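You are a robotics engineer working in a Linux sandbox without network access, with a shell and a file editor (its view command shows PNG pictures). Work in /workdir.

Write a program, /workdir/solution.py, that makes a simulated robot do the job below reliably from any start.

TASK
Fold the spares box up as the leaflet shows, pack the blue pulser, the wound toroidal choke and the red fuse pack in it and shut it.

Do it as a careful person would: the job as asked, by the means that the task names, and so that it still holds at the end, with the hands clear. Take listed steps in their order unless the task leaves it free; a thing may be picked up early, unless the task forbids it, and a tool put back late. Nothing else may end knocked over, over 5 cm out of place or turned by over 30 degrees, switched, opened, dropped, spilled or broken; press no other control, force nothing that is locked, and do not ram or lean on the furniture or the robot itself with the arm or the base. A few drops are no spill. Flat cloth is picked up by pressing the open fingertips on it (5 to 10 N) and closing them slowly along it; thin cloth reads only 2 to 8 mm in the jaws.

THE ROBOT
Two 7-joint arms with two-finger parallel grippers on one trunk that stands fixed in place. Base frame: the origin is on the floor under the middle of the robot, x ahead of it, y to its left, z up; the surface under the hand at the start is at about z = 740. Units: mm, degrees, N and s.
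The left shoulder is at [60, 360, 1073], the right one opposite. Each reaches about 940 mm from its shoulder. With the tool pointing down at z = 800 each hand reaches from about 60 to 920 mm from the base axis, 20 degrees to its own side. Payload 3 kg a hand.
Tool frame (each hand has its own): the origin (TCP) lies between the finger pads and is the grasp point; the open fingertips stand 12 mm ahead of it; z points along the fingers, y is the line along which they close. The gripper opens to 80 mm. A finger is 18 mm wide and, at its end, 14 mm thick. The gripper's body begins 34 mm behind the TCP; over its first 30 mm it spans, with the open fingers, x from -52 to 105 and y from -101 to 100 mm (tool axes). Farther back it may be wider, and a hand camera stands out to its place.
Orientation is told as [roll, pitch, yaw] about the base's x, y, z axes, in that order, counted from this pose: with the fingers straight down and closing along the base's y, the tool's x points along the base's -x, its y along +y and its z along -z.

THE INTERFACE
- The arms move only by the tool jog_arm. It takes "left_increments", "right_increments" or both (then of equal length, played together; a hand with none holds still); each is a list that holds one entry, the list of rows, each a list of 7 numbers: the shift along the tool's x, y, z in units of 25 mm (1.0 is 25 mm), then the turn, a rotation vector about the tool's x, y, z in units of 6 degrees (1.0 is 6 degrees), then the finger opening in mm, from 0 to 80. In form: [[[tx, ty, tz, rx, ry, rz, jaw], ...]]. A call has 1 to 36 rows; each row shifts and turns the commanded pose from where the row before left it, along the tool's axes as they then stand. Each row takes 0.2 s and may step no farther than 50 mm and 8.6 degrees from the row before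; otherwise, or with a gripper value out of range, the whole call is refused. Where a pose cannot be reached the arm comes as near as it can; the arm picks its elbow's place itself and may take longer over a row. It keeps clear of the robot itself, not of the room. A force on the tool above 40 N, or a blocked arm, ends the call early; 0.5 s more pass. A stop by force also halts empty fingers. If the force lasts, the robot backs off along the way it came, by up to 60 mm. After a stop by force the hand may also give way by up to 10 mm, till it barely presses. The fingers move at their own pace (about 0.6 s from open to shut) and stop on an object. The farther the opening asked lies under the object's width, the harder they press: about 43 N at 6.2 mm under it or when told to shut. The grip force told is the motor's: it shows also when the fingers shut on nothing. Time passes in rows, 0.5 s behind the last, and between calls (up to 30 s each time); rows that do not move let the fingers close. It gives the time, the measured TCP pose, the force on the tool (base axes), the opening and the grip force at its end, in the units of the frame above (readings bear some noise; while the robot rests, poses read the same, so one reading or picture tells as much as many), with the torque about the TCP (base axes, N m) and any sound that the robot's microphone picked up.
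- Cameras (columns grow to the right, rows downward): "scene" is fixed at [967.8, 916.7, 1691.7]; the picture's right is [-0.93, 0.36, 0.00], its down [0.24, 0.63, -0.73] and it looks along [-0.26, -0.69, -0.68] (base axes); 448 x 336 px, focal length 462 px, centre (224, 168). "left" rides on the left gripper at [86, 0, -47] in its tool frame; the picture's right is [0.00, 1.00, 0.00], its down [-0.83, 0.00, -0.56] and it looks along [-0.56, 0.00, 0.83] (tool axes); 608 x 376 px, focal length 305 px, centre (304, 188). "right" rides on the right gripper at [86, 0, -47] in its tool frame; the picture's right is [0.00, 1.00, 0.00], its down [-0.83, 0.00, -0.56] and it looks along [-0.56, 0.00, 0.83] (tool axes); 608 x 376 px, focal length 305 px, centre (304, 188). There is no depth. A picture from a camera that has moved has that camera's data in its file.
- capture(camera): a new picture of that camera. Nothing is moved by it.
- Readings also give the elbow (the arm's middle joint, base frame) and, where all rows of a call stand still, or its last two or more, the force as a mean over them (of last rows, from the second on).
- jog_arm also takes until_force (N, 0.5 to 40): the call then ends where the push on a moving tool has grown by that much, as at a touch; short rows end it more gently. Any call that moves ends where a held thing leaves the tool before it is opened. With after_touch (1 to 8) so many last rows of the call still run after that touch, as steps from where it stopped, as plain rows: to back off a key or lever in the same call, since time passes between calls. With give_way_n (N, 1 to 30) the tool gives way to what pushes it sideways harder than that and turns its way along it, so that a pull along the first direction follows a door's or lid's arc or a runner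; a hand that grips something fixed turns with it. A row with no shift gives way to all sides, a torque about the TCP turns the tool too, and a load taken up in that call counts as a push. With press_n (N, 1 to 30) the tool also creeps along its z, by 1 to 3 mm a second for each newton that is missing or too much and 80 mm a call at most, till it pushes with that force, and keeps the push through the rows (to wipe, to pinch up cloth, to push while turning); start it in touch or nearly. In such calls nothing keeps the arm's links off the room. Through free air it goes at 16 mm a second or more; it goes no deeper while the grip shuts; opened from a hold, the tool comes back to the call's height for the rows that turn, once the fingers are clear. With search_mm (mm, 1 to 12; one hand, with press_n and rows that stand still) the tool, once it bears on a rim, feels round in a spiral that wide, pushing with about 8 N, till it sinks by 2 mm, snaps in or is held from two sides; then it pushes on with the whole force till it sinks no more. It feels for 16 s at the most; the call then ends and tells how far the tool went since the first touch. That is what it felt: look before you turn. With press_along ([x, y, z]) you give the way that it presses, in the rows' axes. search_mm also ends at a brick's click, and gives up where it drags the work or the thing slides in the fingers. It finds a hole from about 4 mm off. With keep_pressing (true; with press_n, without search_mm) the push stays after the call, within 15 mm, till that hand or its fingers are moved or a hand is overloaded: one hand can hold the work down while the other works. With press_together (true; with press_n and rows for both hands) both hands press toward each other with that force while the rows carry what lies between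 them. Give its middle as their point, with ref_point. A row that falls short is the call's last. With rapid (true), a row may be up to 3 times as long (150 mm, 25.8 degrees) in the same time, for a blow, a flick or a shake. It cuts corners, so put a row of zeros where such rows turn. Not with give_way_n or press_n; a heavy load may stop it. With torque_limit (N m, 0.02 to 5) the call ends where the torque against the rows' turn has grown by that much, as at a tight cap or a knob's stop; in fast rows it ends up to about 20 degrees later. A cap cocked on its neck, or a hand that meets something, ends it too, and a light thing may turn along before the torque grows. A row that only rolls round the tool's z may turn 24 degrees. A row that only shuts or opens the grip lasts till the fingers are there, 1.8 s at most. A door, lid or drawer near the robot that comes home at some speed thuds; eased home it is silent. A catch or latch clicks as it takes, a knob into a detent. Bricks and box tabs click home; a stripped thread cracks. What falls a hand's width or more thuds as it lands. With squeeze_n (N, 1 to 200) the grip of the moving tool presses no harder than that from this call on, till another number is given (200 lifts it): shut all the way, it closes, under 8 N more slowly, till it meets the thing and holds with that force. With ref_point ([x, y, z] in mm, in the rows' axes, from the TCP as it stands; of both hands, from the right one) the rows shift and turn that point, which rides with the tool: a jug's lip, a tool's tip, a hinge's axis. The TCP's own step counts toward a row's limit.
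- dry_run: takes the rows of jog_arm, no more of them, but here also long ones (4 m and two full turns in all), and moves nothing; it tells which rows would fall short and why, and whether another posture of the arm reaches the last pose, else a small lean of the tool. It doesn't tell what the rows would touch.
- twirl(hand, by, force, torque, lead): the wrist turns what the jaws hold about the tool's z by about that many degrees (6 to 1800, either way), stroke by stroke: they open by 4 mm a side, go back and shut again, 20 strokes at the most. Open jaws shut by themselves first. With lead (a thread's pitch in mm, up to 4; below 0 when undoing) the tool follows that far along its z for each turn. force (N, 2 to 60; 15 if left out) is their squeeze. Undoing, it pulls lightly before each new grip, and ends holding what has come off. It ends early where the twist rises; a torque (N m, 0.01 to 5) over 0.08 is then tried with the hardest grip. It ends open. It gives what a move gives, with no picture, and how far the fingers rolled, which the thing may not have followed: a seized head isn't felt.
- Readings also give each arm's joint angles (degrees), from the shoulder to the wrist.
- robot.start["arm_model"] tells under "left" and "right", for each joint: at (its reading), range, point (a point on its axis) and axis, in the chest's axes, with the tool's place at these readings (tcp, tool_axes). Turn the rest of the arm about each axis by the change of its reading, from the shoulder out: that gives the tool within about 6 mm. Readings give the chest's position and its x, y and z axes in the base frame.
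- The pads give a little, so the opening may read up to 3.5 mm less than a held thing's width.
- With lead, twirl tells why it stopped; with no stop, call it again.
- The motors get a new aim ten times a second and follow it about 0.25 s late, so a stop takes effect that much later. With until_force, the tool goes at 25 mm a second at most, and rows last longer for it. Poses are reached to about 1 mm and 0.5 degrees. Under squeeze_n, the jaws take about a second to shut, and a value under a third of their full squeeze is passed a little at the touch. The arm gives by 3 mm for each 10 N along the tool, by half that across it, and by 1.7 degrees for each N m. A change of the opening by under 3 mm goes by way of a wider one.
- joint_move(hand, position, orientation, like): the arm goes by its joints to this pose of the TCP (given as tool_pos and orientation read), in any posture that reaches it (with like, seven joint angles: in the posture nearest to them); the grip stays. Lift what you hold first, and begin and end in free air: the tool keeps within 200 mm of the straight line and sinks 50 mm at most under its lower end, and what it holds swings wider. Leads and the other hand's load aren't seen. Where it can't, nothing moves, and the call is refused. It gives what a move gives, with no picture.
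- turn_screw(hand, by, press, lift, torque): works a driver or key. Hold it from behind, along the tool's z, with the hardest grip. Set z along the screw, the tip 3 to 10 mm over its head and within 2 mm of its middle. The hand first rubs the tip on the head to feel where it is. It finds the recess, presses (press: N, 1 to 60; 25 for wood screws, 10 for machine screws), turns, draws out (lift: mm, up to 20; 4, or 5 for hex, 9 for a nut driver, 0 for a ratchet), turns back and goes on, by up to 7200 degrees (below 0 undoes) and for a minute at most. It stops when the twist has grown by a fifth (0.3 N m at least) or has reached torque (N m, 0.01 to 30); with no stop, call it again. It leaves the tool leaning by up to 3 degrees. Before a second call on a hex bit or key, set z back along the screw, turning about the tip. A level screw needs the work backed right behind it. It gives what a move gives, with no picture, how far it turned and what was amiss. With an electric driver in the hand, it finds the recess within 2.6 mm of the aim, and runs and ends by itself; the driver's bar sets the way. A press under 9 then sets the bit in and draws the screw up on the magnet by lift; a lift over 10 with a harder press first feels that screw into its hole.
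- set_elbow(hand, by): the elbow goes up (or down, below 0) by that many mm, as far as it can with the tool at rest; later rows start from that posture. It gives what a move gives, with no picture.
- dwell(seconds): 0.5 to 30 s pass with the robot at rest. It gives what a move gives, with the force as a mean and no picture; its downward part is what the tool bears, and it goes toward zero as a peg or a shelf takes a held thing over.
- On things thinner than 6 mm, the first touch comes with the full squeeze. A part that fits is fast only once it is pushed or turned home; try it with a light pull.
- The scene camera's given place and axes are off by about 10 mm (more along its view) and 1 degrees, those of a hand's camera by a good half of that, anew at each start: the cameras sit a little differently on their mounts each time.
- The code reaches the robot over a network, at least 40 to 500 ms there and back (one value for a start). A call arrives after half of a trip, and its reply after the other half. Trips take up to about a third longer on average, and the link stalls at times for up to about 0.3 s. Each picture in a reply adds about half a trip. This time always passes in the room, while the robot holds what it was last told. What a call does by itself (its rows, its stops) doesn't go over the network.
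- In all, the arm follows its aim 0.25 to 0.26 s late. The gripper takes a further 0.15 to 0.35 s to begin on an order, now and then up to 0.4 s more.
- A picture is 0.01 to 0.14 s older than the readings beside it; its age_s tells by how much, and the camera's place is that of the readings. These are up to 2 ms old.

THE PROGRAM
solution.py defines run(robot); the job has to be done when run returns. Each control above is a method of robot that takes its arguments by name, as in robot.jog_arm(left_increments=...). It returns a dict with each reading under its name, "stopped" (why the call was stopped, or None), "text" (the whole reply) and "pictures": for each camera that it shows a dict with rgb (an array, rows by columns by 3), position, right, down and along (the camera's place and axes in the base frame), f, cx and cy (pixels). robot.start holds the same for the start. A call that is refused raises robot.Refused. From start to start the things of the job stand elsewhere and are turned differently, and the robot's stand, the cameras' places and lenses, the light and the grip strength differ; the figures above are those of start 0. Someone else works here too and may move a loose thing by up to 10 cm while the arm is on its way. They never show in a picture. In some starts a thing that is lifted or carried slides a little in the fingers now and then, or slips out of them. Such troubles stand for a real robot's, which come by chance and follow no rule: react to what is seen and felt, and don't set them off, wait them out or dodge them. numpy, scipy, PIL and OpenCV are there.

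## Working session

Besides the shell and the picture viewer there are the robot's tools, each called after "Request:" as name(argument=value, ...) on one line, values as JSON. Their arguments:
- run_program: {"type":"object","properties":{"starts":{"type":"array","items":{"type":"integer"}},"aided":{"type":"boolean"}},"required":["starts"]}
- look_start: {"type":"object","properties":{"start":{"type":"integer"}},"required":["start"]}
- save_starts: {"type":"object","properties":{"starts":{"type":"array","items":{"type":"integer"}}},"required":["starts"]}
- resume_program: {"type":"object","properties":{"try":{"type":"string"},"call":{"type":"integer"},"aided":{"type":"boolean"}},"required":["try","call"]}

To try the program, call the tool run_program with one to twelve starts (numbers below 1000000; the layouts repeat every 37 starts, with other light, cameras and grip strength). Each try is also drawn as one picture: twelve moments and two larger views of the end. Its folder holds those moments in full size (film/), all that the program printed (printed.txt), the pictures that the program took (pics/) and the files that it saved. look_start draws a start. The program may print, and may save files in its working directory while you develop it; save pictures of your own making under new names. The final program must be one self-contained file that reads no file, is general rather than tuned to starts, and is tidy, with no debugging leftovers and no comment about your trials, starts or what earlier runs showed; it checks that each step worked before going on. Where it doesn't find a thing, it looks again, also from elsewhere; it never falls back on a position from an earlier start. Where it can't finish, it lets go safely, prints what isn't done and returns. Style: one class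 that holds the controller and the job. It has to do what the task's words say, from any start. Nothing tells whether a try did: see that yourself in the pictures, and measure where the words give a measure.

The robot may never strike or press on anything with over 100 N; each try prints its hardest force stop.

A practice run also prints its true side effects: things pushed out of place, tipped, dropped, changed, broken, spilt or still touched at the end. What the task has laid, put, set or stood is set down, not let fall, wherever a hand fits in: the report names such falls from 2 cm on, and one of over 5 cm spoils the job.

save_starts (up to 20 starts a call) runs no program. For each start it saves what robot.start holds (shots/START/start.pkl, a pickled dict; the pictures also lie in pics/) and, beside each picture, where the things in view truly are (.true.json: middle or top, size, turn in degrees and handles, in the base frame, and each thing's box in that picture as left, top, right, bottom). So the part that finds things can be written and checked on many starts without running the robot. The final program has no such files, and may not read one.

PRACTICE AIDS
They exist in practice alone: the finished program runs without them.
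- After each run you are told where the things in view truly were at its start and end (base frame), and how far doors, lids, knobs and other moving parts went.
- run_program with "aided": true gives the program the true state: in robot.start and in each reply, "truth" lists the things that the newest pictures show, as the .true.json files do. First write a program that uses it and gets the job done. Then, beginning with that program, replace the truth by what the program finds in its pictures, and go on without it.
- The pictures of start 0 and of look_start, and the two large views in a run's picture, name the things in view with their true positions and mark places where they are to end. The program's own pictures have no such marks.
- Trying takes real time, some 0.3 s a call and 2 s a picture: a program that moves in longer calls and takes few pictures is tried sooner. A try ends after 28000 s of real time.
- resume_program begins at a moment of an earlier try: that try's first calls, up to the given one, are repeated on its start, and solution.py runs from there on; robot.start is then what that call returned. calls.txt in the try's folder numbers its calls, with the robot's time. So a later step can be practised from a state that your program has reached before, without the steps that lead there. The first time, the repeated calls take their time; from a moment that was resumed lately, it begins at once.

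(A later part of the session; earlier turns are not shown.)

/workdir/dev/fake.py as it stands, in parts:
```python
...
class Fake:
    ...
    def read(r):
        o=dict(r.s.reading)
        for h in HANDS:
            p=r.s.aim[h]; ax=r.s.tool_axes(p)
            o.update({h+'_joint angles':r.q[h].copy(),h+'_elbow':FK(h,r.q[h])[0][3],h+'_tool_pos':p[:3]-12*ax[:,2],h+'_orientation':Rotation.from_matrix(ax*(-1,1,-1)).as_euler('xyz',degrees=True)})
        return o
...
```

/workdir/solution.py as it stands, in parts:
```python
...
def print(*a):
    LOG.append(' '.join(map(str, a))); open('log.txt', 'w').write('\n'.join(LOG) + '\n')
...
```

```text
truly, at the start (base frame, mm): spares box middle [503.0, 61.0, 741.0], turned -24.0 degrees; blue pulser middle [933.0, 293.0, 750.0], turned -18.0 degrees; spares box inside top [503.0, 62.0, 743.0], turned -24.0 degrees; wound toroidal choke middle [752.0, 45.0, 750.0], turned -107.0 degrees; red fuse pack middle [605.0, -213.0, 750.0], turned 125.0 degrees; spares box lid middle [585.0, 244.0, 741.0], turned to -0.0 degrees (shut 90.0, open 0.0); spares box left lid wing middle [499.0, 286.0, 741.0], turned to 0.0 degrees (shut 90.0, open 0.0); spares box back wall middle [545.0, 155.0, 741.0], turned to -0.0 degrees (shut 90.0, open 0.0); spares box right front ear middle [556.0, -78.0, 741.0], turned to -0.0 degrees (shut 90.0, open 0.0); spares box left back ear middle [448.0, 197.0, 741.0], turned to 0.0 degrees (shut 90.0, open 0.0); spares box lid flap middle [623.0, 329.0, 741.0], turned to 0.0 degrees (shut 90.0, open 0.0); spares box right lid wing middle [673.0, 208.0, 741.0], turned to 0.0 degrees (shut 90.0, open 0.0); spares box right back ear middle [641.0, 111.0, 741.0], turned to 0.0 degrees (shut 90.0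, open 0.0); spares box inner wall middle [438.0, -83.0, 741.0], turned to -0.0 degrees (shut 90.0, open 0.0); spares box wall top middle [449.0, -59.0, 741.0], turned to -0.0 degrees (shut 90.0, open 0.0); spares box left side middle [406.0, 104.0, 741.0], turned to 0.0 degrees (shut 90.0, open 0.0)
truly, at the end (base frame, mm): spares box wall top middle [456.0, -87.0, 790.0], turned to 84.8 degrees (shut 90.0, open 0.0); spares box lid middle [490.0, -11.0, 787.0], turned to 94.4 degrees (shut 90.0, open 0.0); spares box inner wall middle [457.0, -83.0, 766.0], turned to 94.3 degrees (shut 90.0, open 0.0); spares box front wall middle [454.0, -90.0, 766.0], turned to 89.4 degrees (shut 90.0, open 0.0); spares box lid flap middle [459.0, -79.0, 765.0], turned to 85.3 degrees (shut 90.0, open 0.0); spares box back wall middle [519.0, 56.0, 766.0], turned to 87.5 degrees (shut 90.0, open 0.0); spares box right lid wing middle [556.0, -43.0, 769.0], turned to 98.3 degrees (shut 90.0, open 0.0); spares box right side middle [561.0, -50.0, 766.0], turned to 89.9 degrees (shut 90.0, open 0.0); spares box left lid wing middle [421.0, 17.0, 769.0], turned to 98.6 degrees (shut 90.0, open 0.0); spares box left side middle [412.0, 16.0, 766.0], turned to 89.6 degrees (shut 90.0, open 0.0); leaflet middle [910.0, -70.0, 873.0], turned -129.0 degrees
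truly, parts that move: spares box lid turns from 90 (shut) to 0 (open) degrees: -0 at the start, -0.7 to 94.4 on the way, 94.4 at the end; spares box left lid wing turns from 90 (shut) to 0 (open) degrees: 0 at the start, 0 to 172 on the way, 98.6 at the end; spares box back wall turns from 90 (shut) to 0 (open) degrees: -0 at the start, -0.9 to 90.5 on the way, 87.5 at the end; spares box right front ear turns from 90 (shut) to 0 (open) degrees: -0 at the start, -32.9 to 91.8 on the way, 89.6 at the end; spares box left back ear turns from 90 (shut) to 0 (open) degrees: 0 at the start, -42.2 to 95.7 on the way, 89.4 at the end; spares box lid flap turns from 90 (shut) to 0 (open) degrees: 0 at the start, 0 to 120.3 on the way, 85.3 at the end; spares box right lid wing turns from 90 (shut) to 0 (open) degrees: 0 at the start, 0 to 170.5 on the way, 98.3 at the end; spares box right back ear turns from 90 (shut) to 0 (open) degrees: 0 at the start, -32.8 to 96.6 on the way, 89.4 at the end

start 284: the program ran to its end; ended at 677 s after 293 calls; force stops 1, the hardest at 40 N; side effects: none; picture: runs/136_start284/film.png
truly, at the start (base frame, mm): spares box middle [541.0, -37.0, 741.0], turned -80.0 degrees; blue pulser middle [769.0, -202.0, 750.0], turned -125.0 degrees; spares box inside top [542.0, -37.0, 743.0], turned -80.0 degrees; wound toroidal choke middle [679.0, -194.0, 750.0], turned -137.0 degrees; red fuse pack middle [263.0, -281.0, 750.0], turned -46.0 degrees; leaflet middle [531.0, -386.0, 873.0], turned 176.0 degrees; spares box left back ear middle [624.0, 84.0, 741.0], turned to 0.0 degrees (shut 90.0, open 0.0); spares box left side middle [523.0, 67.0, 741.0], turned to 0.0 degrees (shut 90.0, open 0.0);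 spares box left lid wing middle [726.0, 91.0, 741.0], turned to 0.0 degrees (shut 90.0, open 0.0); spares box back wall middle [642.0, -20.0, 741.0], turned to -0.0 degrees (shut 90.0, open 0.0); spares box left front ear middle [420.0, 50.0, 741.0], turned to -0.0 degrees (shut 90.0, open 0.0); spares box lid middle [739.0, -4.0, 741.0], turned to 0.0 degrees (shut 90.0, open 0.0); spares box front wall middle [439.0, -54.0, 741.0], turned to -0.0 degrees (shut 90.0, open 0.0); spares box lid flap middle [831.0, 12.0, 741.0], turned to 0.0 degrees (shut 90.0, open 0.0); spares box right back ear middle [659.0, -124.0, 741.0], turned to 0.0 degrees (shut 90.0, open 0.0); spares box wall top middle [412.0, -59.0, 741.0], turned to -0.0 degrees (shut 90.0, open 0.0)
truly, at the end (base frame, mm): spares box wall top middle [368.0, -85.0, 790.0], turned to 83.5 degrees (shut 90.0, open 0.0); spares box lid middle [448.0, -66.0, 788.0], turned to 92.4 degrees (shut 90.0, open 0.0); spares box lid flap middle [376.0, -83.0, 767.0], turned to 87.6 degrees (shut 90.0, open 0.0); spares box inner wall middle [372.0, -84.0, 767.0], turned to 95.6 degrees (shut 90.0, open 0.0); spares box front wall middle [365.0, -86.0, 766.0], turned to 89.4 degrees (shut 90.0, open 0.0); spares box back wall middle [519.0, -48.0, 766.0], turned to 88.8 degrees (shut 90.0, open 0.0); spares box right lid wing middle [463.0, -138.0, 770.0], turned to 98.5 degrees (shut 90.0, open 0.0); spares box right side middle [462.0, -146.0, 766.0], turned to 90.3 degrees (shut 90.0, open 0.0); spares box left lid wing middle [427.0, 6.0, 770.0], turned to 98.7 degrees (shut 90.0, open 0.0); spares box left side middle [422.0, 12.0, 766.0], turned to 89.3 degrees (shut 90.0, open 0.0); leaflet middle [531.0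, -386.0, 873.0], turned 176.0 degrees; small toroid middle [922.0, 45.0, 757.0], turned 180.0 degrees
truly, parts that move: spares box left back ear turns from 90 (shut) to 0 (open) degrees: 0 at the start, -49.8 to 95.9 on the way, 89.5 at the end; spares box left side turns from 90 (shut) to 0 (open) degrees: 0 at the start, 0 to 152.4 on the way, 89.3 at the end; spares box left lid wing turns from 90 (shut) to 0 (open) degrees: 0 at the start, 0 to 172 on the way, 98.7 at the end; spares box back wall turns from 90 (shut) to 0 (open) degrees: -0 at the start, -0.7 to 90.5 on the way, 88.8 at the end; spares box left front ear turns from 90 (shut) to 0 (open) degrees: -0 at the start, -49.8 to 91.5 on the way, 89.6 at the end; spares box lid turns from 90 (shut) to 0 (open) degrees: 0 at the start, -0.1 to 92.4 on the way, 92.4 at the end; spares box front wall turns from 90 (shut) to 0 (open) degrees: -0 at the start, -0.2 to 90.6 on the way, 89.4 at the end; spares box lid flap turns from 90 (shut) to 0 (open) degrees: 0 at the start, 0 to 121.9 on the way, 87.6 at the end

start 286: the program ran to its end; ended at 673 s after 286 calls; force stops 0; side effects: none; picture: runs/136_start286/film.png
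truly, at the start (base frame, mm): spares box middle [665.0, 41.0, 741.0], turned 84.0 degrees; blue pulser middle [840.0, -138.0, 750.0], turned -149.0 degrees; spares box inside top [663.0, 42.0, 743.0], turned 84.0 degrees; wound toroidal choke middle [603.0, -203.0, 750.0], turned 163.0 degrees; red fuse pack middle [481.0, -178.0, 750.0], turned 94.0 degrees; spares box right lid wing middle [472.0, 159.0, 741.0], turned to 0.0 degrees (shut 90.0, open 0.0); spares box right back ear middle [574.0, 158.0, 741.0], turned to 0.0 degrees (shut 90.0, open 0.0); leaflet middle [721.0, -375.0, 873.0], turned 177.0 degrees; spares box lid middle [465.0, 64.0, 741.0], turned to -0.0 degrees (shut 90.0, open 0.0); spares box back wall middle [562.0, 53.0, 741.0], turned to -0.0 degrees (shut 90.0, open 0.0); spares box right side middle [676.0, 146.0, 741.0], turned to -0.0 degrees (shut 90.0, open 0.0); spares box left back ear middle [551.0, -52.0, 741.0], turned to 0.0 degrees (shut 90.0, open 0.0); spares box lid flap middle [372.0, 74.0, 741.0], turned to 0.0 degrees (shut 90.0, open 0.0); spares box left lid wing middle [451.0, -31.0, 741.0], turned to 0.0 degrees (shut 90.0, open 0.0); spares box left side middle [653.0, -64.0, 741.0], turned to -0.0 degrees (shut 90.0, open 0.0); spares box right front ear middle [781.0, 135.0, 741.0], turned to -0.0 degrees (shut 90.0, open 0.0)
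truly, at the end (base frame, mm): spares box wall top middle [664.0, 33.0, 790.0], turned to 81.7 degrees (shut 90.0, open 0.0); spares box lid middle [582.0, 46.0, 788.0], turned to 93.3 degrees (shut 90.0, open 0.0); spares box lid flap middle [656.0, 34.0, 768.0], turned to 86.4 degrees (shut 90.0, open 0.0); spares box inner wall middle [661.0, 33.0, 767.0], turned to 97.3 degrees (shut 90.0, open 0.0); spares box front wall middle [668.0, 32.0, 766.0], turned to 89.5 degrees (shut 90.0, open 0.0); spares box back wall middle [510.0, 58.0, 766.0], turned to 87.5 degrees (shut 90.0, open 0.0); spares box left lid wing middle [573.0, -28.0, 770.0], turned to 98.6 degrees (shut 90.0, open 0.0); spares box left side middle [576.0, -36.0, 766.0], turned to 89.5 degrees (shut 90.0, open 0.0); spares box right lid wing middle [597.0, 119.0, 770.0], turned to 98.9 degrees (shut 90.0, open 0.0); spares box right side middle [602.0, 125.0, 766.0], turned to 89.4 degrees (shut 90.0, open 0.0); small toroid middle [972.0, 45.0, 757.0], turned 180.0 degrees; leaflet middle [721.0, -375.0, 873.0], turned 177.0 degrees
truly, parts that move: spares box right lid wing turns from 90 (shut) to 0 (open) degrees: 0 at the start, -1.3 to 172 on the way, 98.9 at the end; spares box right back ear turns from 90 (shut) to 0 (open) degrees: 0 at the start, -55.3 to 95.2 on the way, 89.4 at the end; spares box lid turns from 90 (shut) to 0 (open) degrees: -0 at the start, -0.6 to 93.3 on the way, 93.3 at the end; spares box back wall turns from 90 (shut) to 0 (open) degrees: -0 at the start, -1.3 to 90.5 on the way, 87.5 at the end; spares box right side turns from 90 (shut) to 0 (open) degrees: -0 at the start, -0.1 to 153.9 on the way, 89.4 at the end; spares box left back ear turns from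 90 (shut) to 0 (open) degrees: 0 at the start, -61.2 to 93.6 on the way, 89.4 at the end; spares box lid flap turns from 90 (shut) to 0 (open) degrees: 0 at the start, 0 to 121.8 on the way, 86.4 at the end; spares box left lid wing turns from 90 (shut) to 0 (open) degrees: 0 at the start, 0 to 172 on the way, 98.6 at the end

start 294: the program ran to its end; ended at 612 s after 268 calls; force stops 1, the hardest at 40 N; side effects: none; picture: runs/136_start294/film.png
truly, at the start (base frame, mm): spares box middle [564.0, -86.0, 741.0], turned 68.0 degrees; blue pulser middle [800.0, -240.0, 750.0], turned -124.0 degrees; spares box inside top [562.0, -85.0, 743.0], turned 68.0 degrees; wound toroidal choke middle [384.0, -225.0, 750.0], turned -16.0 degrees; red fuse pack middle [494.0, -259.0, 750.0], turned 123.0 degrees; leaflet middle [556.0, -417.0, 873.0], turned -176.0 degrees; spares box left side middle [523.0, -184.0, 741.0], turned to -0.0 degrees (shut 90.0, open 0.0); spares box left back ear middle [429.0, -144.0, 741.0], turned to 0.0 degrees (shut 90.0, open 0.0); spares box left front ear middle [620.0, -224.0, 741.0], turned to -0.0 degrees (shut 90.0, open 0.0); spares box right lid wing middle [411.0, 80.0, 741.0], turned to 0.0 degrees (shut 90.0, open 0.0); spares box lid middle [378.0, -9.0, 741.0], turned to 0.0 degrees (shut 90.0, open 0.0); spares box right back ear middle [509.0, 51.0, 741.0], turned to 0.0 degrees (shut 90.0, open 0.0); spares box back wall middle [468.0, -47.0, 741.0], turned to -0.0 degrees (shut 90.0, open 0.0); spares box lid flap middle [291.0, 26.0, 741.0], turned to -0.0 degrees (shut 90.0, open 0.0); spares box left lid wing middle [338.0, -96.0, 741.0], turned to 0.0 degrees (shut 90.0, open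 0.0); spares box front wall middle [659.0, -126.0, 741.0], turned to -0.0 degrees (shut 90.0, open 0.0)
truly, at the end (base frame, mm): spares box wall top middle [699.0, -151.0, 790.0], turned to 83.2 degrees (shut 90.0, open 0.0); spares box lid middle [624.0, -114.0, 787.0], turned to 94.4 degrees (shut 90.0, open 0.0); spares box inner wall middle [695.0, -150.0, 767.0], turned to 95.9 degrees (shut 90.0, open 0.0); spares box front wall middle [702.0, -153.0, 766.0], turned to 89.4 degrees (shut 90.0, open 0.0); spares box lid flap middle [691.0, -148.0, 765.0], turned to 85.4 degrees (shut 90.0, open 0.0); spares box back wall middle [559.0, -82.0, 766.0], turned to 87.6 degrees (shut 90.0, open 0.0); spares box left lid wing middle [594.0, -182.0, 769.0], turned to 98.5 degrees (shut 90.0, open 0.0); spares box left side middle [594.0, -190.0, 766.0], turned to 89.8 degrees (shut 90.0, open 0.0); spares box right lid wing middle [660.0, -49.0, 769.0], turned to 98.6 degrees (shut 90.0, open 0.0); spares box right side middle [667.0, -44.0, 766.0], turned to 89.6 degrees (shut 90.0, open 0.0); leaflet middle [556.0, -417.0, 873.0], turned -176.0 degrees; small toroid middle [972.0, -5.0, 757.0], turned 180.0 degrees; strike ring middle [1040.0, -170.0, 755.0], turned 180.0 degrees; ring rest middle [1040.0, -170.0, 745.0], turned 180.0 degrees
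truly, parts that move: spares box left side turns from 90 (shut) to 0 (open) degrees: -0 at the start, -0 to 131.1 on the way, 89.8 at the end; spares box left back ear turns from 90 (shut) to 0 (open) degrees: 0 at the start, -30.6 to 96.1 on the way, 89.4 at the end; spares box left front ear turns from 90 (shut) to 0 (open) degrees: -0 at the start, -30.5 to 91.9 on the way, 89.6 at the end; spares box right lid wing turns from 90 (shut) to 0 (open) degrees: 0 at the start, 0 to 172 on the way, 98.6 at the end; spares box lid turns from 90 (shut) to 0 (open) degrees: 0 at the start, -0.6 to 94.4 on the way, 94.4 at the end; spares box right back ear turns from 90 (shut) to 0 (open) degrees: 0 at the start, -47.7 to 92.7 on the way, 89.7 at the end; spares box back wall turns from 90 (shut) to 0 (open) degrees: -0 at the start, -1.2 to 90.5 on the way, 87.6 at the end; spares box lid flap turns from 90 (shut) to 0 (open) degrees: -0 at the start, -0 to 124.1 on the way, 85.4 at the end

start 295: the program ran to its end; ended at 637 s after 297 calls; force stops 1, the hardest at 40 N; side effects: none; picture: runs/136_start295/film.png
truly, at the start (base frame, mm): spares box middle [588.0, 109.0, 741.0], turned -45.0 degrees; blue pulser middle [876.0, 24.0, 750.0], turned 69.0 degrees; spares box inside top [589.0, 110.0, 743.0], turned -45.0 degrees; wound toroidal choke middle [732.0, -69.0, 750.0], turned 166.0 degrees; red fuse pack middle [619.0, -121.0, 750.0], turned 176.0 degrees; spares box left side middle [513.0, 183.0, 741.0], turned to 0.0 degrees (shut 90.0, open 0.0); spares box left back ear middle [585.0, 256.0, 741.0], turned to 0.0 degrees (shut 90.0, open 0.0); spares box left front ear middle [439.0, 109.0, 741.0], turned to -0.0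 degrees (shut 90.0, open 0.0); leaflet middle [880.0, -203.0, 873.0], turned -132.0 degrees; spares box back wall middle [660.0, 182.0, 741.0], turned to -0.0 degrees (shut 90.0, open 0.0); spares box left lid wing middle [664.0, 321.0, 741.0], turned to 0.0 degrees (shut 90.0, open 0.0); spares box front wall middle [515.0, 36.0, 741.0], turned to -0.0 degrees (shut 90.0, open 0.0); spares box wall top middle [496.0, 16.0, 741.0], turned to -0.0 degrees (shut 90.0, open 0.0); spares box right front ear middle [588.0, -40.0, 741.0], turned to -0.0 degrees (shut 90.0, open 0.0); spares box inner wall middle [477.0, -3.0, 741.0], turned to 0.0 degrees (shut 90.0, open 0.0); spares box lid middle [730.0, 252.0, 741.0], turned to 0.0 degrees (shut 90.0, open 0.0)
truly, at the end (base frame, mm): spares box wall top middle [451.0, -53.0, 790.0], turned to 82.8 degrees (shut 90.0, open 0.0); spares box lid middle [508.0, 8.0, 789.0], turned to 92.7 degrees (shut 90.0, open 0.0); spares box lid flap middle [456.0, -46.0, 770.0], turned to 86.9 degrees (shut 90.0, open 0.0); spares box inner wall middle [453.0, -50.0, 767.0], turned to 96.2 degrees (shut 90.0, open 0.0); spares box front wall middle [449.0, -55.0, 766.0], turned to 89.4 degrees (shut 90.0, open 0.0); spares box right lid wing middle [560.0, -45.0, 771.0], turned to 98.6 degrees (shut 90.0, open 0.0); spares box back wall middle [558.0, 61.0, 766.0], turned to 87.4 degrees (shut 90.0, open 0.0); spares box right side middle [562.0, -53.0, 766.0], turned to 90.5 degrees (shut 90.0, open 0.0); spares box left lid wing middle [452.0, 57.0, 771.0], turned to 98.4 degrees (shut 90.0, open 0.0); spares box left side middle [444.0, 59.0, 766.0], turned to 89.4 degrees (shut 90.0, open 0.0); small toroid middle [837.0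, 407.0, 757.0], turned -137.0 degrees; leaflet middle [880.0, -203.0, 873.0], turned -132.0 degrees
truly, parts that move: spares box left side turns from 90 (shut) to 0 (open) degrees: 0 at the start, 0 to 151.9 on the way, 89.4 at the end; spares box left back ear turns from 90 (shut) to 0 (open) degrees: 0 at the start, -47.9 to 98.3 on the way, 89.4 at the end; spares box left front ear turns from 90 (shut) to 0 (open) degrees: -0 at the start, -47.9 to 90.2 on the way, 89.6 at the end; spares box back wall turns from 90 (shut) to 0 (open) degrees: -0 at the start, -1 to 90.5 on the way, 87.4 at the end; spares box left lid wing turns from 90 (shut) to 0 (open) degrees: 0 at the start, 0 to 172 on the way, 98.4 at the end; spares box front wall turns from 90 (shut) to 0 (open) degrees: -0 at the start, -0.1 to 90.7 on the way, 89.4 at the end; spares box wall top turns from 90 (shut) to 0 (open) degrees: -0 at the start, -0 to 86.8 on the way, 82.8 at the end; spares box right front ear turns from 90 (shut) to 0 (open) degrees: -0 at the start, -54.8 to 90.3 on the way, 89.6 at the end

start 278: the program ran to its end; ended at 778 s after 311 calls; force stops 1, the hardest at 40 N; side effects: none; picture: runs/136_start278/film.png
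truly, at the start (base frame, mm): spares box middle [517.0, -79.0, 741.0], turned -102.0 degrees; blue pulser middle [907.0, -283.0, 750.0], turned -36.0 degrees; spares box inside top [518.0, -80.0, 743.0], turned -102.0 degrees; wound toroidal choke middle [746.0, -296.0, 750.0], turned -26.0 degrees; red fuse pack middle [328.0, -269.0, 750.0], turned 66.0 degrees; leaflet middle [541.0, -489.0, 873.0], turned -173.0 degrees; spares box left front ear middle [437.0, 46.0, 741.0], turned to -0.0 degrees (shut 90.0, open 0.0); spares box left side middle [539.0, 24.0, 741.0], turned to -0.0 degrees (shut 90.0, open 0.0); spares box front wall middle [416.0, -57.0, 741.0], turned to -0.0 degrees (shut 90.0, open 0.0); spares box wall top middle [389.0, -51.0, 741.0], turned to -0.0 degrees (shut 90.0, open 0.0); spares box inner wall middle [363.0, -46.0, 741.0], turned to 0.0 degrees (shut 90.0, open 0.0); spares box left back ear middle [639.0, 2.0, 741.0], turned to 0.0 degrees (shut 90.0, open 0.0); spares box back wall middle [618.0, -101.0, 741.0], turned to -0.0 degrees (shut 90.0, open 0.0); spares box right front ear middle [392.0, -160.0, 741.0], turned to -0.0 degrees (shut 90.0, open 0.0); spares box right side middle [494.0, -182.0, 741.0], turned to 0.0 degrees (shut 90.0, open 0.0); spares box right back ear middle [595.0, -204.0, 741.0], turned to 0.0 degrees (shut 90.0, open 0.0)
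truly, at the end (base frame, mm): spares box wall top middle [276.0, -39.0, 790.0], turned to 81.3 degrees (shut 90.0, open 0.0); spares box lid middle [359.0, -51.0, 790.0], turned to 92.1 degrees (shut 90.0, open 0.0); spares box lid flap middle [285.0, -40.0, 771.0], turned to 87.4 degrees (shut 90.0, open 0.0); spares box inner wall middle [280.0, -40.0, 767.0], turned to 97.7 degrees (shut 90.0, open 0.0); spares box front wall middle [273.0, -39.0, 766.0], turned to 89.5 degrees (shut 90.0, open 0.0); spares box right lid wing middle [345.0, -124.0, 772.0], turned to 98.9 degrees (shut 90.0, open 0.0); spares box right side middle [340.0, -131.0, 766.0], turned to 90.5 degrees (shut 90.0, open 0.0); spares box back wall middle [431.0, -62.0, 766.0], turned to 87.4 degrees (shut 90.0, open 0.0); spares box left lid wing middle [366.0, 22.0, 772.0], turned to 99.5 degrees (shut 90.0, open 0.0); spares box left side middle [364.0, 31.0, 766.0], turned to 89.3 degrees (shut 90.0, open 0.0); leaflet middle [541.0, -489.0, 873.0], turned -173.0 degrees
truly, parts that move: spares box left front ear turns from 90 (shut) to 0 (open) degrees: -0 at the start, -49.5 to 90.6 on the way, 89.6 at the end; spares box left side turns from 90 (shut) to 0 (open) degrees: -0 at the start, -0 to 152.3 on the way, 89.3 at the end; spares box front wall turns from 90 (shut) to 0 (open) degrees: -0 at the start, -0.3 to 90.6 on the way, 89.5 at the end; spares box wall top turns from 90 (shut) to 0 (open) degrees: -0 at the start, -0 to 87.4 on the way, 81.3 at the end; spares box inner wall turns from 90 (shut) to 0 (open) degrees: 0 at the start, 0 to 134.7 on the way, 97.7 at the end; spares box left back ear turns from 90 (shut) to 0 (open) degrees: 0 at the start, -49.5 to 90.4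 on the way, 89.4 at the end; spares box back wall turns from 90 (shut) to 0 (open) degrees: -0 at the start, -1.1 to 90.5 on the way, 87.4 at the end; spares box right front ear turns from 90 (shut) to 0 (open) degrees: -0 at the start, -63.5 to 91.4 on the way, 89.6 at the end
```

```bash
cd /workdir && dev/S 136
```

```text
== 136_start268
  packing the red fuse pack: the grasp missed
  end LS89 RS90 RF90 RB89 LF90 LB90 WT83 IW96 FW90 FL88 LW99 RW98 LID92 BW90
== 136_start270
  #98 part // choke True [1.6 -0.1 -40. ] least0.86
  #232 travel t529 A[176.7 301.5 92.5] F[0 -2 0] w0 | // stopped in row 7 (left hand): the held thing left the tool
  packing the blue pulser: a hand was stopped
  #253 fit // q0.67 err[-0.6 -1.3 1. ]
  end LS88 RS90 RF90 RB88 LF90 LB89 WT83 IW96 FW90 FL86 LW99 RW98 LID93 BW88
== 136_start271
  #103 roll_front t258 B[4.8 -69.2 6.8] F[-1 0 1] w9 | box=[0 7]0t0 WT=72 // stopped in row 2 (right hand): t
  #186 fit // q0.58 err[-0.8 0.4 0.5]
  end LS89 RS89 RF90 RB89 LF90 LB89 WT86 IW93 FW90 FL88 LW98 RW99 BW90 LID92
== 136_start272
  end LS88 RS91 RF90 RB90 LF90 LB90 WT83 IW96 FW90 FL88 LW99 RW99 LID92 BW90
== 136_start273
  end LS89 RS90 RF90 RB89 LF90 LB90 WT83 IW96 FW90 FL88 LW99 RW99 LID92 BW90
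== 136_start276
  #186 fit // q0.82 err[-1.7 0.2 -0.2] FW80/89 slope256/269
  packing the blue pulser: the grasp missed
  #211 part // choke True [0. -0.3 -13. ] least0.86
  #231 part // choke True [-0.1 -1.3 -13. ] least0.86
  #258 fit // q0.83 err[-0.8 -0.4 0.1] FW81/89 slope258/268
  end LS89 RS90 RF90 RB88 LF90 LB90 WT85 IW93 FW90 FL85 LW99 RW98 LID94 BW88
== 136_start278
  #59 part // pack True [-6.9 -4.2 3. ] least0.86
  #107 part // pack True [-6.6 -4.7 1.4] least0.86
  #114 part // pack True [-7.1 -5. -2.6] least0.86
  #135 part // pack True [-7.2 -4. 2. ] least0.86
  #254 transfer t662 B[26.2 41.6 9.3] F[0 0 1] w35 | // stopped in row 7 (right hand): the held thing left the tool
  packing the wound toroidal choke: a hand was stopped
  #256 let_go t665 B[26.2 41.7 9.3] F[0 0 0] w34 | // stopped in row 3 (right hand): the force on the tool changed by as much as was asked
  end LS89 RS89 RF90 RB88 LF90 LB90 WT82 IW98 FW90 FL87 LW100 RW99 LID92 BW87
== 136_start280
  end LS88 RS90 RF90 RB88 LF90 LB90 WT81 IW98 FW89 FL88 LW99 RW98 LID92 BW87
== 136_start284
  end LS88 RS90 RF90 RB90 LF90 LB90 WT84 IW96 FW90 FL88 LW99 RW99 LID92 BW90
== 136_start286
  #268 fit // q0.84 err[0.5 -0.4 0.6] RW107/99
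  #268 part // choke True [0.6 -0.6 -13. ] least0.86
  #286 fit // q0.79 err[1.7 -0.9 -0.1] RW108/99
  end LS89 RS90 RF90 RB89 LF90 LB90 WT82 IW97 FW90 FL86 LW99 RW99 LID93 BW88
== 136_start294
  #31 fold_panel t76 B[67.6 -0.6 29.3] F[2 1 2] w30 | RS=131 // stopped in row 20 (left hand): the arm was blocked (hand on something outside)
  left q[26. 47. 12. 100. 6. 31. -84.] e[308. 218. 1230.] right q[2. 29. 20. 136. 12. 6. -60.] e[282. -320. 1311.]
  #163 raise_lid t429 A[-46.2 54.6 216.4] F[-1 0 2] w2 | box=[-1 0]0t1 LID=8 FL=23 // left hand out of reach, : row 19 (row 19: the arm is stretched; short by 4.0 mm and 0.0 degrees)
  left q[32. 60. 7. 37. 1. 111. -77.] e[324. 184. 1157.] right q[-5. 46. 18. 96. -0. 58. -145.] e[342. -356. 1235.]
  #170 fit // q0.82 err[-0.7 -1.7 -0.3] BW27/-0
  #182 pick t471 B[47.2 -200.3 2.5] F[0 0 0] w74 | // stopped in row 4 (right hand): the force on the tool changed by as much as was asked
  #216 part // choke True [-1.8 -0.9 -26. ] least0.86
  #242 part // pack True [2.6 6.6 2. ] least0.6
  #246 part // choke True [-0.6 -1.3 -14. ] least0.86
  end LS89 RS89 RF90 RB89 LF90 LB90 WT84 IW95 FW90 FL85 LW99 RW99 LID94 BW88
== 136_start295
  #20 fold_panel t46 A[-143.8 -0. 0.4] F[0 0 0] w30 | // stopped in row 2 (left hand): th
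  #103 roll_front t251 B[0.6 -65. 21.5] F[1 0 2] w35 | box=[0 -1]0t0 LF=90 RF=89 FW=89 WT=15 IW=121 // stopped in row 24 (right hand): the held thing left the tool
  #104 roll_front t252 B[0.6 -66.3 20.1] F[0 0 1] w28 A[1.5 75.7 46.8] F[0 -1 2] w61 | box=[0 1]0t0 LB=96 RB=96 IW=129 // stopped in row 2 (right hand): the held thing left the tool
  #198 fit // q0.69 err[0.5 -1.2 0. ]
  end LS89 RS89 RF89 RB89 LF90 LB90 WT83 IW96 FW89 FL87 LW99 RW99 LID93 BW87
```

```bash
cd /workdir && dev/final && awk 'length>120' solution.py; wc solution.py; python3 - <<'E'
import ast,re,collections
t=open('/workdir/solution.py').read(); T=ast.parse(t)
words=collections.Counter(re.findall(r'[A-Za-z_]\w*',t))
names=[n.name for n in ast.walk(T) if isinstance(n,(ast.FunctionDef,ast.ClassDef))]+[n.id for n in ast.walk(T) if isinstance(n,ast.Name) and isinstance(n.ctx,ast.Store)]+[n.attr for n in ast.walk(T) if isinstance(n,ast.Attribute) and isinstance(n.ctx,ast.Store)]
print('unused',{n for n in names if words[n]<2})
for f in ast.walk(T):
    if isinstance(f,ast.FunctionDef):
        st={n.id for n in ast.walk(f) if isinstance(n,ast.Name) and isinstance(n.ctx,ast.Store)}|{a.arg for a in f.args.args}
        ld={n.id for n in ast.walk(f) if isinstance(n,ast.Name) and isinstance(n.ctx,ast.Load)}
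        if st-ld-{'_'}: print(f.name,st-ld-{'_'})
print(re.findall(r'.*(?:truth|open\(|pickle|print\().*',t))
E
md5sum solution.py
```

```text
 1388  9176 75011 solution.py
unused {'__init__'}
["                print(f'{what}: {trouble}')", '            print(f\'Stopped, since {trouble}. Not done: {", ".join(to_do)}.\')']
e454637c02e81f32ae66b5c044c3efdf  solution.py
```

Request:
run_program(starts=[374,377,380,385,386,390,393,394,396,398,401,403])

```text
start 374: the program ran to its end; ended at 633 s after 295 calls; force stops 0; side effects: none; picture: runs/137_start374/film.png
truly, at the start (base frame, mm): spares box middle [505.0, -14.0, 741.0], turned -90.0 degrees; blue pulser middle [556.0, -195.0, 750.0], turned -71.0 degrees; spares box inside top [507.0, -14.0, 743.0], turned -90.0 degrees; wound toroidal choke middle [652.0, -195.0, 750.0], turned 15.0 degrees; red fuse pack middle [365.0, -227.0, 750.0], turned -136.0 degrees; spares box left side middle [506.0, 92.0, 741.0], turned to 0.0 degrees (shut 90.0, open 0.0); leaflet middle [515.0, -393.0, 873.0], turned 176.0 degrees; spares box front wall middle [402.0, -13.0, 741.0], turned to -0.0 degrees (shut 90.0, open 0.0); spares box left front ear middle [401.0, 92.0, 741.0], turned to -0.0 degrees (shut 90.0, open 0.0); spares box wall top middle [375.0, -13.0, 741.0], turned to -0.0 degrees (shut 90.0, open 0.0); spares box back wall middle [609.0, -15.0, 741.0], turned to -0.0 degrees (shut 90.0, open 0.0); spares box left back ear middle [609.0, 91.0, 741.0], turned to 0.0 degrees (shut 90.0, open 0.0); spares box inner wall middle [348.0, -13.0, 741.0], turned to 0.0 degrees (shut 90.0, open 0.0); spares box right side middle [505.0, -120.0, 741.0], turned to 0.0 degrees (shut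 90.0, open 0.0); spares box right front ear middle [400.0, -119.0, 741.0], turned to -0.0 degrees (shut 90.0, open 0.0); spares box right back ear middle [607.0, -120.0, 741.0], turned to 0.0 degrees (shut 90.0, open 0.0)
truly, at the end (base frame, mm): spares box middle [413.0, -26.0, 741.0], turned -88.0 degrees; spares box wall top middle [337.0, -29.0, 790.0], turned to 84.2 degrees (shut 90.0, open 0.0); spares box lid middle [420.0, -26.0, 788.0], turned to 92.6 degrees (shut 90.0, open 0.0); spares box lid flap middle [345.0, -28.0, 768.0], turned to 87.2 degrees (shut 90.0, open 0.0); spares box inner wall middle [341.0, -28.0, 767.0], turned to 94.9 degrees (shut 90.0, open 0.0); spares box front wall middle [334.0, -29.0, 766.0], turned to 89.4 degrees (shut 90.0, open 0.0); spares box back wall middle [493.0, -24.0, 766.0], turned to 88.1 degrees (shut 90.0, open 0.0); spares box right lid wing middle [419.0, -101.0, 770.0], turned to 98.5 degrees (shut 90.0, open 0.0); spares box right side middle [416.0, -108.0, 766.0], turned to 90.1 degrees (shut 90.0, open 0.0); spares box left lid wing middle [415.0, 48.0, 770.0], turned to 98.5 degrees (shut 90.0, open 0.0); spares box left side middle [411.0, 55.0, 766.0], turned to 89.3 degrees (shut 90.0, open 0.0); leaflet middle [515.0, -393.0, 873.0], turned 176.0 degrees
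truly, parts that move: spares box left side turns from 90 (shut) to 0 (open) degrees: 0 at the start, 0 to 154.9 on the way, 89.3 at the end; spares box front wall turns from 90 (shut) to 0 (open) degrees: -0 at the start, -0.2 to 90.6 on the way, 89.4 at the end; spares box left front ear turns from 90 (shut) to 0 (open) degrees: -0 at the start, -58.6 to 91.1 on the way, 89.6 at the end; spares box wall top turns from 90 (shut) to 0 (open) degrees: -0 at the start, -0 to 89.4 on the way, 84.2 at the end; spares box back wall turns from 90 (shut) to 0 (open) degrees: -0 at the start, -0.5 to 90.5 on the way, 88.1 at the end; spares box left back ear turns from 90 (shut) to 0 (open) degrees: 0 at the start, -58.6 to 93.5 on the way, 89.4 at the end; spares box inner wall turns from 90 (shut) to 0 (open) degrees: 0 at the start, 0 to 131.1 on the way, 94.9 at the end; spares box right side turns from 90 (shut) to 0 (open) degrees: 0 at the start, 0 to 154.1 on the way, 90.1 at the end

start 377: the program ran to its end; ended at 721 s after 352 calls; force stops 2, the hardest at 41 N; side effects: none; picture: runs/137_start377/film.png
truly, at the start (base frame, mm): spares box middle [473.0, 16.0, 741.0], turned -102.0 degrees; blue pulser middle [887.0, -150.0, 750.0], turned 63.0 degrees; spares box inside top [475.0, 16.0, 743.0], turned -102.0 degrees; wound toroidal choke middle [600.0, -210.0, 750.0], turned -51.0 degrees; red fuse pack middle [378.0, -232.0, 750.0], turned 106.0 degrees; spares box left side middle [494.0, 119.0, 741.0], turned to 0.0 degrees (shut 90.0, open 0.0); spares box left back ear middle [595.0, 99.0, 741.0], turned to 0.0 degrees (shut 90.0, open 0.0); spares box back wall middle [574.0, -5.0, 741.0], turned to -0.0 degrees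 (shut 90.0, open 0.0); leaflet middle [669.0, -363.0, 873.0], turned -178.0 degrees; spares box left front ear middle [391.0, 140.0, 741.0], turned to -0.0 degrees (shut 90.0, open 0.0); spares box left lid wing middle [692.0, 68.0, 741.0], turned to 0.0 degrees (shut 90.0, open 0.0); spares box front wall middle [372.0, 37.0, 741.0], turned to -0.0 degrees (shut 90.0, open 0.0); spares box lid middle [670.0, -25.0, 741.0], turned to 0.0 degrees (shut 90.0, open 0.0); spares box right side middle [452.0, -88.0, 741.0], turned to 0.0 degrees (shut 90.0, open 0.0); spares box right back ear middle [552.0, -108.0, 741.0], turned to 0.0 degrees (shut 90.0, open 0.0); spares box wall top middle [345.0, 42.0, 741.0], turned to -0.0 degrees (shut 90.0, open 0.0)
truly, at the end (base frame, mm): spares box wall top middle [393.0, 46.0, 790.0], turned to 83.0 degrees (shut 90.0, open 0.0); spares box lid middle [473.0, 24.0, 789.0], turned to 92.9 degrees (shut 90.0, open 0.0); spares box lid flap middle [401.0, 44.0, 769.0], turned to 86.7 degrees (shut 90.0, open 0.0); spares box inner wall middle [397.0, 45.0, 767.0], turned to 96.1 degrees (shut 90.0, open 0.0); spares box front wall middle [390.0, 47.0, 766.0], turned to 89.4 degrees (shut 90.0, open 0.0); spares box back wall middle [544.0, 5.0, 766.0], turned to 87.4 degrees (shut 90.0, open 0.0); spares box left lid wing middle [490.0, 97.0, 771.0], turned to 98.1 degrees (shut 90.0, open 0.0); spares box left side middle [488.0, 104.0, 766.0], turned to 90.1 degrees (shut 90.0, open 0.0); spares box right lid wing middle [451.0, -47.0, 771.0], turned to 98.1 degrees (shut 90.0, open 0.0); spares box right side middle [445.0, -53.0, 766.0], turned to 89.3 degrees (shut 90.0, open 0.0); leaflet middle [669.0, -363.0, 873.0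], turned -178.0 degrees
truly, parts that move: spares box left side turns from 90 (shut) to 0 (open) degrees: 0 at the start, 0 to 155.5 on the way, 90.1 at the end; spares box left back ear turns from 90 (shut) to 0 (open) degrees: 0 at the start, -60.8 to 94.6 on the way, 89.4 at the end; spares box back wall turns from 90 (shut) to 0 (open) degrees: -0 at the start, -0.9 to 90.5 on the way, 87.4 at the end; spares box left front ear turns from 90 (shut) to 0 (open) degrees: -0 at the start, -60.8 to 90.1 on the way, 89.6 at the end; spares box left lid wing turns from 90 (shut) to 0 (open) degrees: 0 at the start, 0 to 172 on the way, 98.1 at the end; spares box front wall turns from 90 (shut) to 0 (open) degrees: -0 at the start, -0.2 to 90.6 on the way, 89.4 at the end; spares box lid turns from 90 (shut) to 0 (open) degrees: 0 at the start, -0.1 to 92.9 on the way, 92.9 at the end; spares box right side turns from 90 (shut) to 0 (open) degrees: 0 at the start, 0 to 152.7 on the way, 89.3 at the end
fetching the blue pulser: the grasp missed

start 380: the program ran to its end; ended at 629 s after 283 calls; force stops 0; side effects: none; picture: runs/137_start380/film.png
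truly, at the start (base frame, mm): spares box middle [465.0, 26.0, 741.0], turned -86.0 degrees; blue pulser middle [803.0, -145.0, 750.0], turned -136.0 degrees; spares box inside top [467.0, 26.0, 743.0], turned -86.0 degrees; wound toroidal choke middle [828.0, -264.0, 750.0], turned 25.0 degrees; red fuse pack middle [582.0, -162.0, 750.0], turned 170.0 degrees; leaflet middle [517.0, -382.0, 873.0], turned 180.0 degrees; spares box left lid wing middle [663.0, 134.0, 741.0], turned to 0.0 degrees (shut 90.0, open 0.0); spares box left back ear middle [561.0, 138.0, 741.0], turned to 0.0 degrees (shut 90.0, open 0.0); spares box right side middle [472.0, -80.0, 741.0], turned to 0.0 degrees (shut 90.0, open 0.0); spares box right front ear middle [368.0, -86.0, 741.0], turned to -0.0 degrees (shut 90.0, open 0.0); spares box lid middle [666.0, 39.0, 741.0], turned to 0.0 degrees (shut 90.0, open 0.0); spares box lid flap middle [760.0, 45.0, 741.0], turned to 0.0 degrees (shut 90.0, open 0.0); spares box back wall middle [569.0, 32.0, 741.0], turned to -0.0 degrees (shut 90.0, open 0.0); spares box right back ear middle [575.0, -73.0, 741.0], turned to 0.0 degrees (shut 90.0, open 0.0); spares box left side middle [459.0, 131.0, 741.0], turned to 0.0 degrees (shut 90.0, open 0.0); spares box right lid wing middle [676.0, -56.0, 741.0], turned to 0.0 degrees (shut 90.0, open 0.0)
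truly, at the end (base frame, mm): spares box wall top middle [311.0, 5.0, 790.0], turned to 84.9 degrees (shut 90.0, open 0.0); spares box lid middle [392.0, 15.0, 787.0], turned to 92.7 degrees (shut 90.0, open 0.0); spares box inner wall middle [315.0, 6.0, 766.0], turned to 94.2 degrees (shut 90.0, open 0.0); spares box front wall middle [308.0, 5.0, 766.0], turned to 89.4 degrees (shut 90.0, open 0.0); spares box lid flap middle [319.0, 6.0, 765.0], turned to 87.3 degrees (shut 90.0, open 0.0); spares box back wall middle [465.0, 24.0, 766.0], turned to 89.2 degrees (shut 90.0, open 0.0); spares box right lid wing middle [399.0, -59.0, 769.0], turned to 98.3 degrees (shut 90.0, open 0.0); spares box right side middle [396.0, -66.0, 766.0], turned to 90.2 degrees (shut 90.0, open 0.0); spares box left lid wing middle [381.0, 89.0, 769.0], turned to 98.6 degrees (shut 90.0, open 0.0); spares box left side middle [377.0, 96.0, 766.0], turned to 89.4 degrees (shut 90.0, open 0.0); leaflet middle [517.0, -382.0, 873.0], turned 180.0 degrees
truly, parts that move: spares box left lid wing turns from 90 (shut) to 0 (open) degrees: 0 at the start, 0 to 172 on the way, 98.6 at the end; spares box left back ear turns from 90 (shut) to 0 (open) degrees: 0 at the start, -45.9 to 94 on the way, 89.5 at the end; spares box right side turns from 90 (shut) to 0 (open) degrees: 0 at the start, 0 to 155.2 on the way, 90.2 at the end; spares box right front ear turns from 90 (shut) to 0 (open) degrees: -0 at the start, -59.8 to 90.1 on the way, 89.6 at the end; spares box lid turns from 90 (shut) to 0 (open) degrees: 0 at the start, -0.2 to 92.7 on the way, 92.7 at the end; spares box lid flap turns from 90 (shut) to 0 (open) degrees: 0 at the start, 0 to 121.5 on the way, 87.3 at the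 end; spares box back wall turns from 90 (shut) to 0 (open) degrees: -0 at the start, -0.3 to 90.5 on the way, 89.2 at the end; spares box right back ear turns from 90 (shut) to 0 (open) degrees: 0 at the start, -59.7 to 94.3 on the way, 89.5 at the end

start 385: the program ran to its end; ended at 577 s after 262 calls; force stops 1, the hardest at 40 N; side effects: none; picture: runs/137_start385/film.png
truly, at the start (base frame, mm): spares box middle [566.0, -26.0, 741.0], turned -110.0 degrees; blue pulser middle [828.0, -262.0, 750.0], turned -55.0 degrees; spares box inside top [567.0, -27.0, 743.0], turned -110.0 degrees; wound toroidal choke middle [616.0, -242.0, 750.0], turned -129.0 degrees; red fuse pack middle [471.0, -243.0, 750.0], turned -19.0 degrees; spares box left side middle [602.0, 73.0, 741.0], turned to -0.0 degrees (shut 90.0, open 0.0); spares box left back ear middle [698.0, 38.0, 741.0], turned to 0.0 degrees (shut 90.0, open 0.0); spares box back wall middle [663.0, -61.0, 741.0], turned to -0.0 degrees (shut 90.0, open 0.0); spares box left front ear middle [503.0, 109.0, 741.0], turned to -0.0 degrees (shut 90.0, open 0.0); spares box left lid wing middle [790.0, -6.0, 741.0], turned to 0.0 degrees (shut 90.0, open 0.0); spares box front wall middle [469.0, 9.0, 741.0], turned to -0.0 degrees (shut 90.0, open 0.0); spares box lid middle [755.0, -95.0, 741.0], turned to 0.0 degrees (shut 90.0, open 0.0); leaflet middle [663.0, -438.0, 873.0], turned 177.0 degrees; spares box wall top middle [443.0, 19.0, 741.0], turned to -0.0 degrees (shut 90.0, open 0.0); spares box right side middle [529.0, -125.0, 741.0], turned to 0.0 degrees (shut 90.0, open 0.0); spares box right back ear middle [626.0, -160.0, 741.0], turned to 0.0 degrees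 (shut 90.0, open 0.0)
truly, at the end (base frame, mm): spares box wall top middle [429.0, 41.0, 790.0], turned to 82.5 degrees (shut 90.0, open 0.0); spares box lid middle [505.0, 7.0, 789.0], turned to 92.7 degrees (shut 90.0, open 0.0); spares box lid flap middle [437.0, 38.0, 770.0], turned to 86.9 degrees (shut 90.0, open 0.0); spares box inner wall middle [433.0, 40.0, 767.0], turned to 96.6 degrees (shut 90.0, open 0.0); spares box front wall middle [426.0, 43.0, 766.0], turned to 89.4 degrees (shut 90.0, open 0.0); spares box back wall middle [572.0, -23.0, 766.0], turned to 87.4 degrees (shut 90.0, open 0.0); spares box left lid wing middle [533.0, 76.0, 771.0], turned to 98.6 degrees (shut 90.0, open 0.0); spares box left side middle [532.0, 84.0, 766.0], turned to 90.3 degrees (shut 90.0, open 0.0); spares box right lid wing middle [472.0, -59.0, 771.0], turned to 98.4 degrees (shut 90.0, open 0.0); spares box right side middle [465.0, -64.0, 766.0], turned to 89.4 degrees (shut 90.0, open 0.0); leaflet middle [663.0, -438.0, 873.0], turned 177.0 degrees; small toroid middle [972.0, -5.0, 757.0], turned 180.0 degrees
truly, parts that move: spares box left side turns from 90 (shut) to 0 (open) degrees: -0 at the start, -0 to 152.4 on the way, 90.3 at the end; spares box left back ear turns from 90 (shut) to 0 (open) degrees: 0 at the start, -49.5 to 94 on the way, 89.4 at the end; spares box back wall turns from 90 (shut) to 0 (open) degrees: -0 at the start, -1 to 90.5 on the way, 87.4 at the end; spares box left front ear turns from 90 (shut) to 0 (open) degrees: -0 at the start, -49.6 to 90.1 on the way, 89.6 at the end; spares box left lid wing turns from 90 (shut) to 0 (open) degrees: 0 at the start, 0 to 172 on the way, 98.6 at the end; spares box front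 wall turns from 90 (shut) to 0 (open) degrees: -0 at the start, -0.2 to 90.7 on the way, 89.4 at the end; spares box lid turns from 90 (shut) to 0 (open) degrees: 0 at the start, -0.5 to 92.7 on the way, 92.7 at the end; spares box wall top turns from 90 (shut) to 0 (open) degrees: -0 at the start, -0 to 86.3 on the way, 82.5 at the end

start 386: the program ran to its end; ended at 668 s after 282 calls; force stops 0; side effects: none; picture: runs/137_start386/film.png
truly, at the start (base frame, mm): spares box middle [505.0, -58.0, 741.0], turned -69.0 degrees; blue pulser middle [887.0, -331.0, 750.0], turned -75.0 degrees; spares box inside top [506.0, -57.0, 743.0], turned -69.0 degrees; wound toroidal choke middle [700.0, -174.0, 750.0], turned -164.0 degrees; red fuse pack middle [562.0, -263.0, 750.0], turned 164.0 degrees; leaflet middle [511.0, -423.0, 873.0], turned -176.0 degrees; spares box left back ear middle [562.0, 78.0, 741.0], turned to 0.0 degrees (shut 90.0, open 0.0); spares box left lid wing middle [660.0, 105.0, 741.0], turned to 0.0 degrees (shut 90.0, open 0.0); spares box back wall middle [601.0, -20.0, 741.0], turned to -0.0 degrees (shut 90.0, open 0.0); spares box lid middle [692.0, 15.0, 741.0], turned to -0.0 degrees (shut 90.0, open 0.0); spares box left side middle [466.0, 41.0, 741.0], turned to 0.0 degrees (shut 90.0, open 0.0); spares box right front ear middle [445.0, -194.0, 741.0], turned to -0.0 degrees (shut 90.0, open 0.0); spares box lid flap middle [779.0, 50.0, 741.0], turned to 0.0 degrees (shut 90.0, open 0.0); spares box right lid wing middle [730.0, -72.0, 741.0], turned to 0.0 degrees (shut 90.0, open 0.0); spares box right back ear middle [639.0, -119.0, 741.0], turned to 0.0 degrees (shut 90.0, open 0.0);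 spares box right side middle [543.0, -156.0, 741.0], turned to -0.0 degrees (shut 90.0, open 0.0)
truly, at the end (base frame, mm): spares box wall top middle [411.0, -107.0, 790.0], turned to 82.7 degrees (shut 90.0, open 0.0); spares box lid middle [487.0, -74.0, 792.0], turned to 91.0 degrees (shut 90.0, open 0.0); spares box lid flap middle [418.0, -104.0, 774.0], turned to 88.3 degrees (shut 90.0, open 0.0); spares box inner wall middle [414.0, -105.0, 767.0], turned to 96.4 degrees (shut 90.0, open 0.0); spares box front wall middle [408.0, -108.0, 766.0], turned to 89.4 degrees (shut 90.0, open 0.0); spares box right lid wing middle [513.0, -144.0, 774.0], turned to 98.8 degrees (shut 90.0, open 0.0); spares box back wall middle [555.0, -46.0, 766.0], turned to 87.3 degrees (shut 90.0, open 0.0); spares box right side middle [512.0, -152.0, 766.0], turned to 89.9 degrees (shut 90.0, open 0.0); spares box left lid wing middle [455.0, -7.0, 774.0], turned to 98.8 degrees (shut 90.0, open 0.0); spares box left side middle [449.0, -2.0, 766.0], turned to 89.1 degrees (shut 90.0, open 0.0); leaflet middle [511.0, -423.0, 873.0], turned -176.0 degrees; small toroid middle [972.0, -5.0, 757.0], turned 180.0 degrees
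truly, parts that move: spares box left back ear turns from 90 (shut) to 0 (open) degrees: 0 at the start, -39.3 to 95.1 on the way, 89.4 at the end; spares box left lid wing turns from 90 (shut) to 0 (open) degrees: 0 at the start, 0 to 172 on the way, 98.8 at the end; spares box back wall turns from 90 (shut) to 0 (open) degrees: -0 at the start, -0.3 to 90.5 on the way, 87.3 at the end; spares box lid turns from 90 (shut) to 0 (open) degrees: -0 at the start, -0.4 to 91 on the way, 91 at the end; spares box left side turns from 90 (shut) to 0 (open) degrees: 0 at the start, 0 to 149.7 on the way, 89.1 at the end; spares box right front ear turns from 90 (shut) to 0 (open) degrees: -0 at the start, -52.7 to 92.5 on the way, 89.6 at the end; spares box lid flap turns from 90 (shut) to 0 (open) degrees: 0 at the start, 0 to 122.6 on the way, 88.3 at the end; spares box right lid wing turns from 90 (shut) to 0 (open) degrees: 0 at the start, 0 to 172 on the way, 98.8 at the end

start 390: the program ran to its end; ended at 741 s after 301 calls; force stops 1, the hardest at 40 N; side effects: none; picture: runs/137_start390/film.png
truly, at the start (base frame, mm): spares box middle [504.0, -36.0, 741.0], turned -112.0 degrees; blue pulser middle [821.0, -183.0, 750.0], turned 78.0 degrees; spares box inside top [506.0, -37.0, 743.0], turned -112.0 degrees; wound toroidal choke middle [586.0, -227.0, 750.0], turned -120.0 degrees; red fuse pack middle [439.0, -223.0, 750.0], turned -123.0 degrees; leaflet middle [607.0, -408.0, 873.0], turned 174.0 degrees; spares box left side middle [545.0, 62.0, 741.0], turned to 0.0 degrees (shut 90.0, open 0.0); spares box left front ear middle [448.0, 102.0, 741.0], turned to -0.0 degrees (shut 90.0, open 0.0); spares box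 front wall middle [409.0, 3.0, 741.0], turned to -0.0 degrees (shut 90.0, open 0.0); spares box left back ear middle [640.0, 22.0, 741.0], turned to 0.0 degrees (shut 90.0, open 0.0); spares box wall top middle [384.0, 14.0, 741.0], turned to -0.0 degrees (shut 90.0, open 0.0); spares box right back ear middle [559.0, -173.0, 741.0], turned to 0.0 degrees (shut 90.0, open 0.0); spares box back wall middle [600.0, -75.0, 741.0], turned to -0.0 degrees (shut 90.0, open 0.0); spares box inner wall middle [359.0, 24.0, 741.0], turned to 0.0 degrees (shut 90.0, open 0.0); spares box right lid wing middle [657.0, -202.0, 741.0], turned to 0.0 degrees (shut 90.0, open 0.0); spares box right side middle [464.0, -134.0, 741.0], turned to 0.0 degrees (shut 90.0, open 0.0)
truly, at the end (base frame, mm): spares box wall top middle [395.0, 18.0, 790.0], turned to 83.6 degrees (shut 90.0, open 0.0); spares box lid middle [471.0, -14.0, 788.0], turned to 92.2 degrees (shut 90.0, open 0.0); spares box lid flap middle [402.0, 15.0, 767.0], turned to 87.7 degrees (shut 90.0, open 0.0); spares box inner wall middle [399.0, 16.0, 767.0], turned to 95.5 degrees (shut 90.0, open 0.0); spares box front wall middle [392.0, 19.0, 766.0], turned to 89.4 degrees (shut 90.0, open 0.0); spares box back wall middle [538.0, -43.0, 766.0], turned to 88.8 degrees (shut 90.0, open 0.0); spares box left lid wing middle [497.0, 55.0, 770.0], turned to 99.0 degrees (shut 90.0, open 0.0); spares box left side middle [497.0, 63.0, 766.0], turned to 90.2 degrees (shut 90.0, open 0.0); spares box right lid wing middle [439.0, -81.0, 770.0], turned to 99.0 degrees (shut 90.0, open 0.0); spares box right side middle [433.0, -87.0, 766.0], turned to 89.3 degrees (shut 90.0, open 0.0); leaflet middle [607.0,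 -408.0, 873.0], turned 174.0 degrees
truly, parts that move: spares box left side turns from 90 (shut) to 0 (open) degrees: 0 at the start, 0 to 155.2 on the way, 90.2 at the end; spares box left front ear turns from 90 (shut) to 0 (open) degrees: -0 at the start, -59.6 to 92 on the way, 89.6 at the end; spares box front wall turns from 90 (shut) to 0 (open) degrees: -0 at the start, -0.1 to 90.7 on the way, 89.4 at the end; spares box left back ear turns from 90 (shut) to 0 (open) degrees: 0 at the start, -59.6 to 93.2 on the way, 89.5 at the end; spares box wall top turns from 90 (shut) to 0 (open) degrees: -0 at the start, -0 to 89.2 on the way, 83.6 at the end; spares box right back ear turns from 90 (shut) to 0 (open) degrees: 0 at the start, -49.2 to 94.2 on the way, 89.5 at the end; spares box back wall turns from 90 (shut) to 0 (open) degrees: -0 at the start, -0.5 to 90.5 on the way, 88.8 at the end; spares box inner wall turns from 90 (shut) to 0 (open) degrees: 0 at the start, 0 to 131.9 on the way, 95.5 at the end

start 393: the program ran to its end; ended at 645 s after 287 calls; force stops 0; side effects: none; picture: runs/137_start393/film.png
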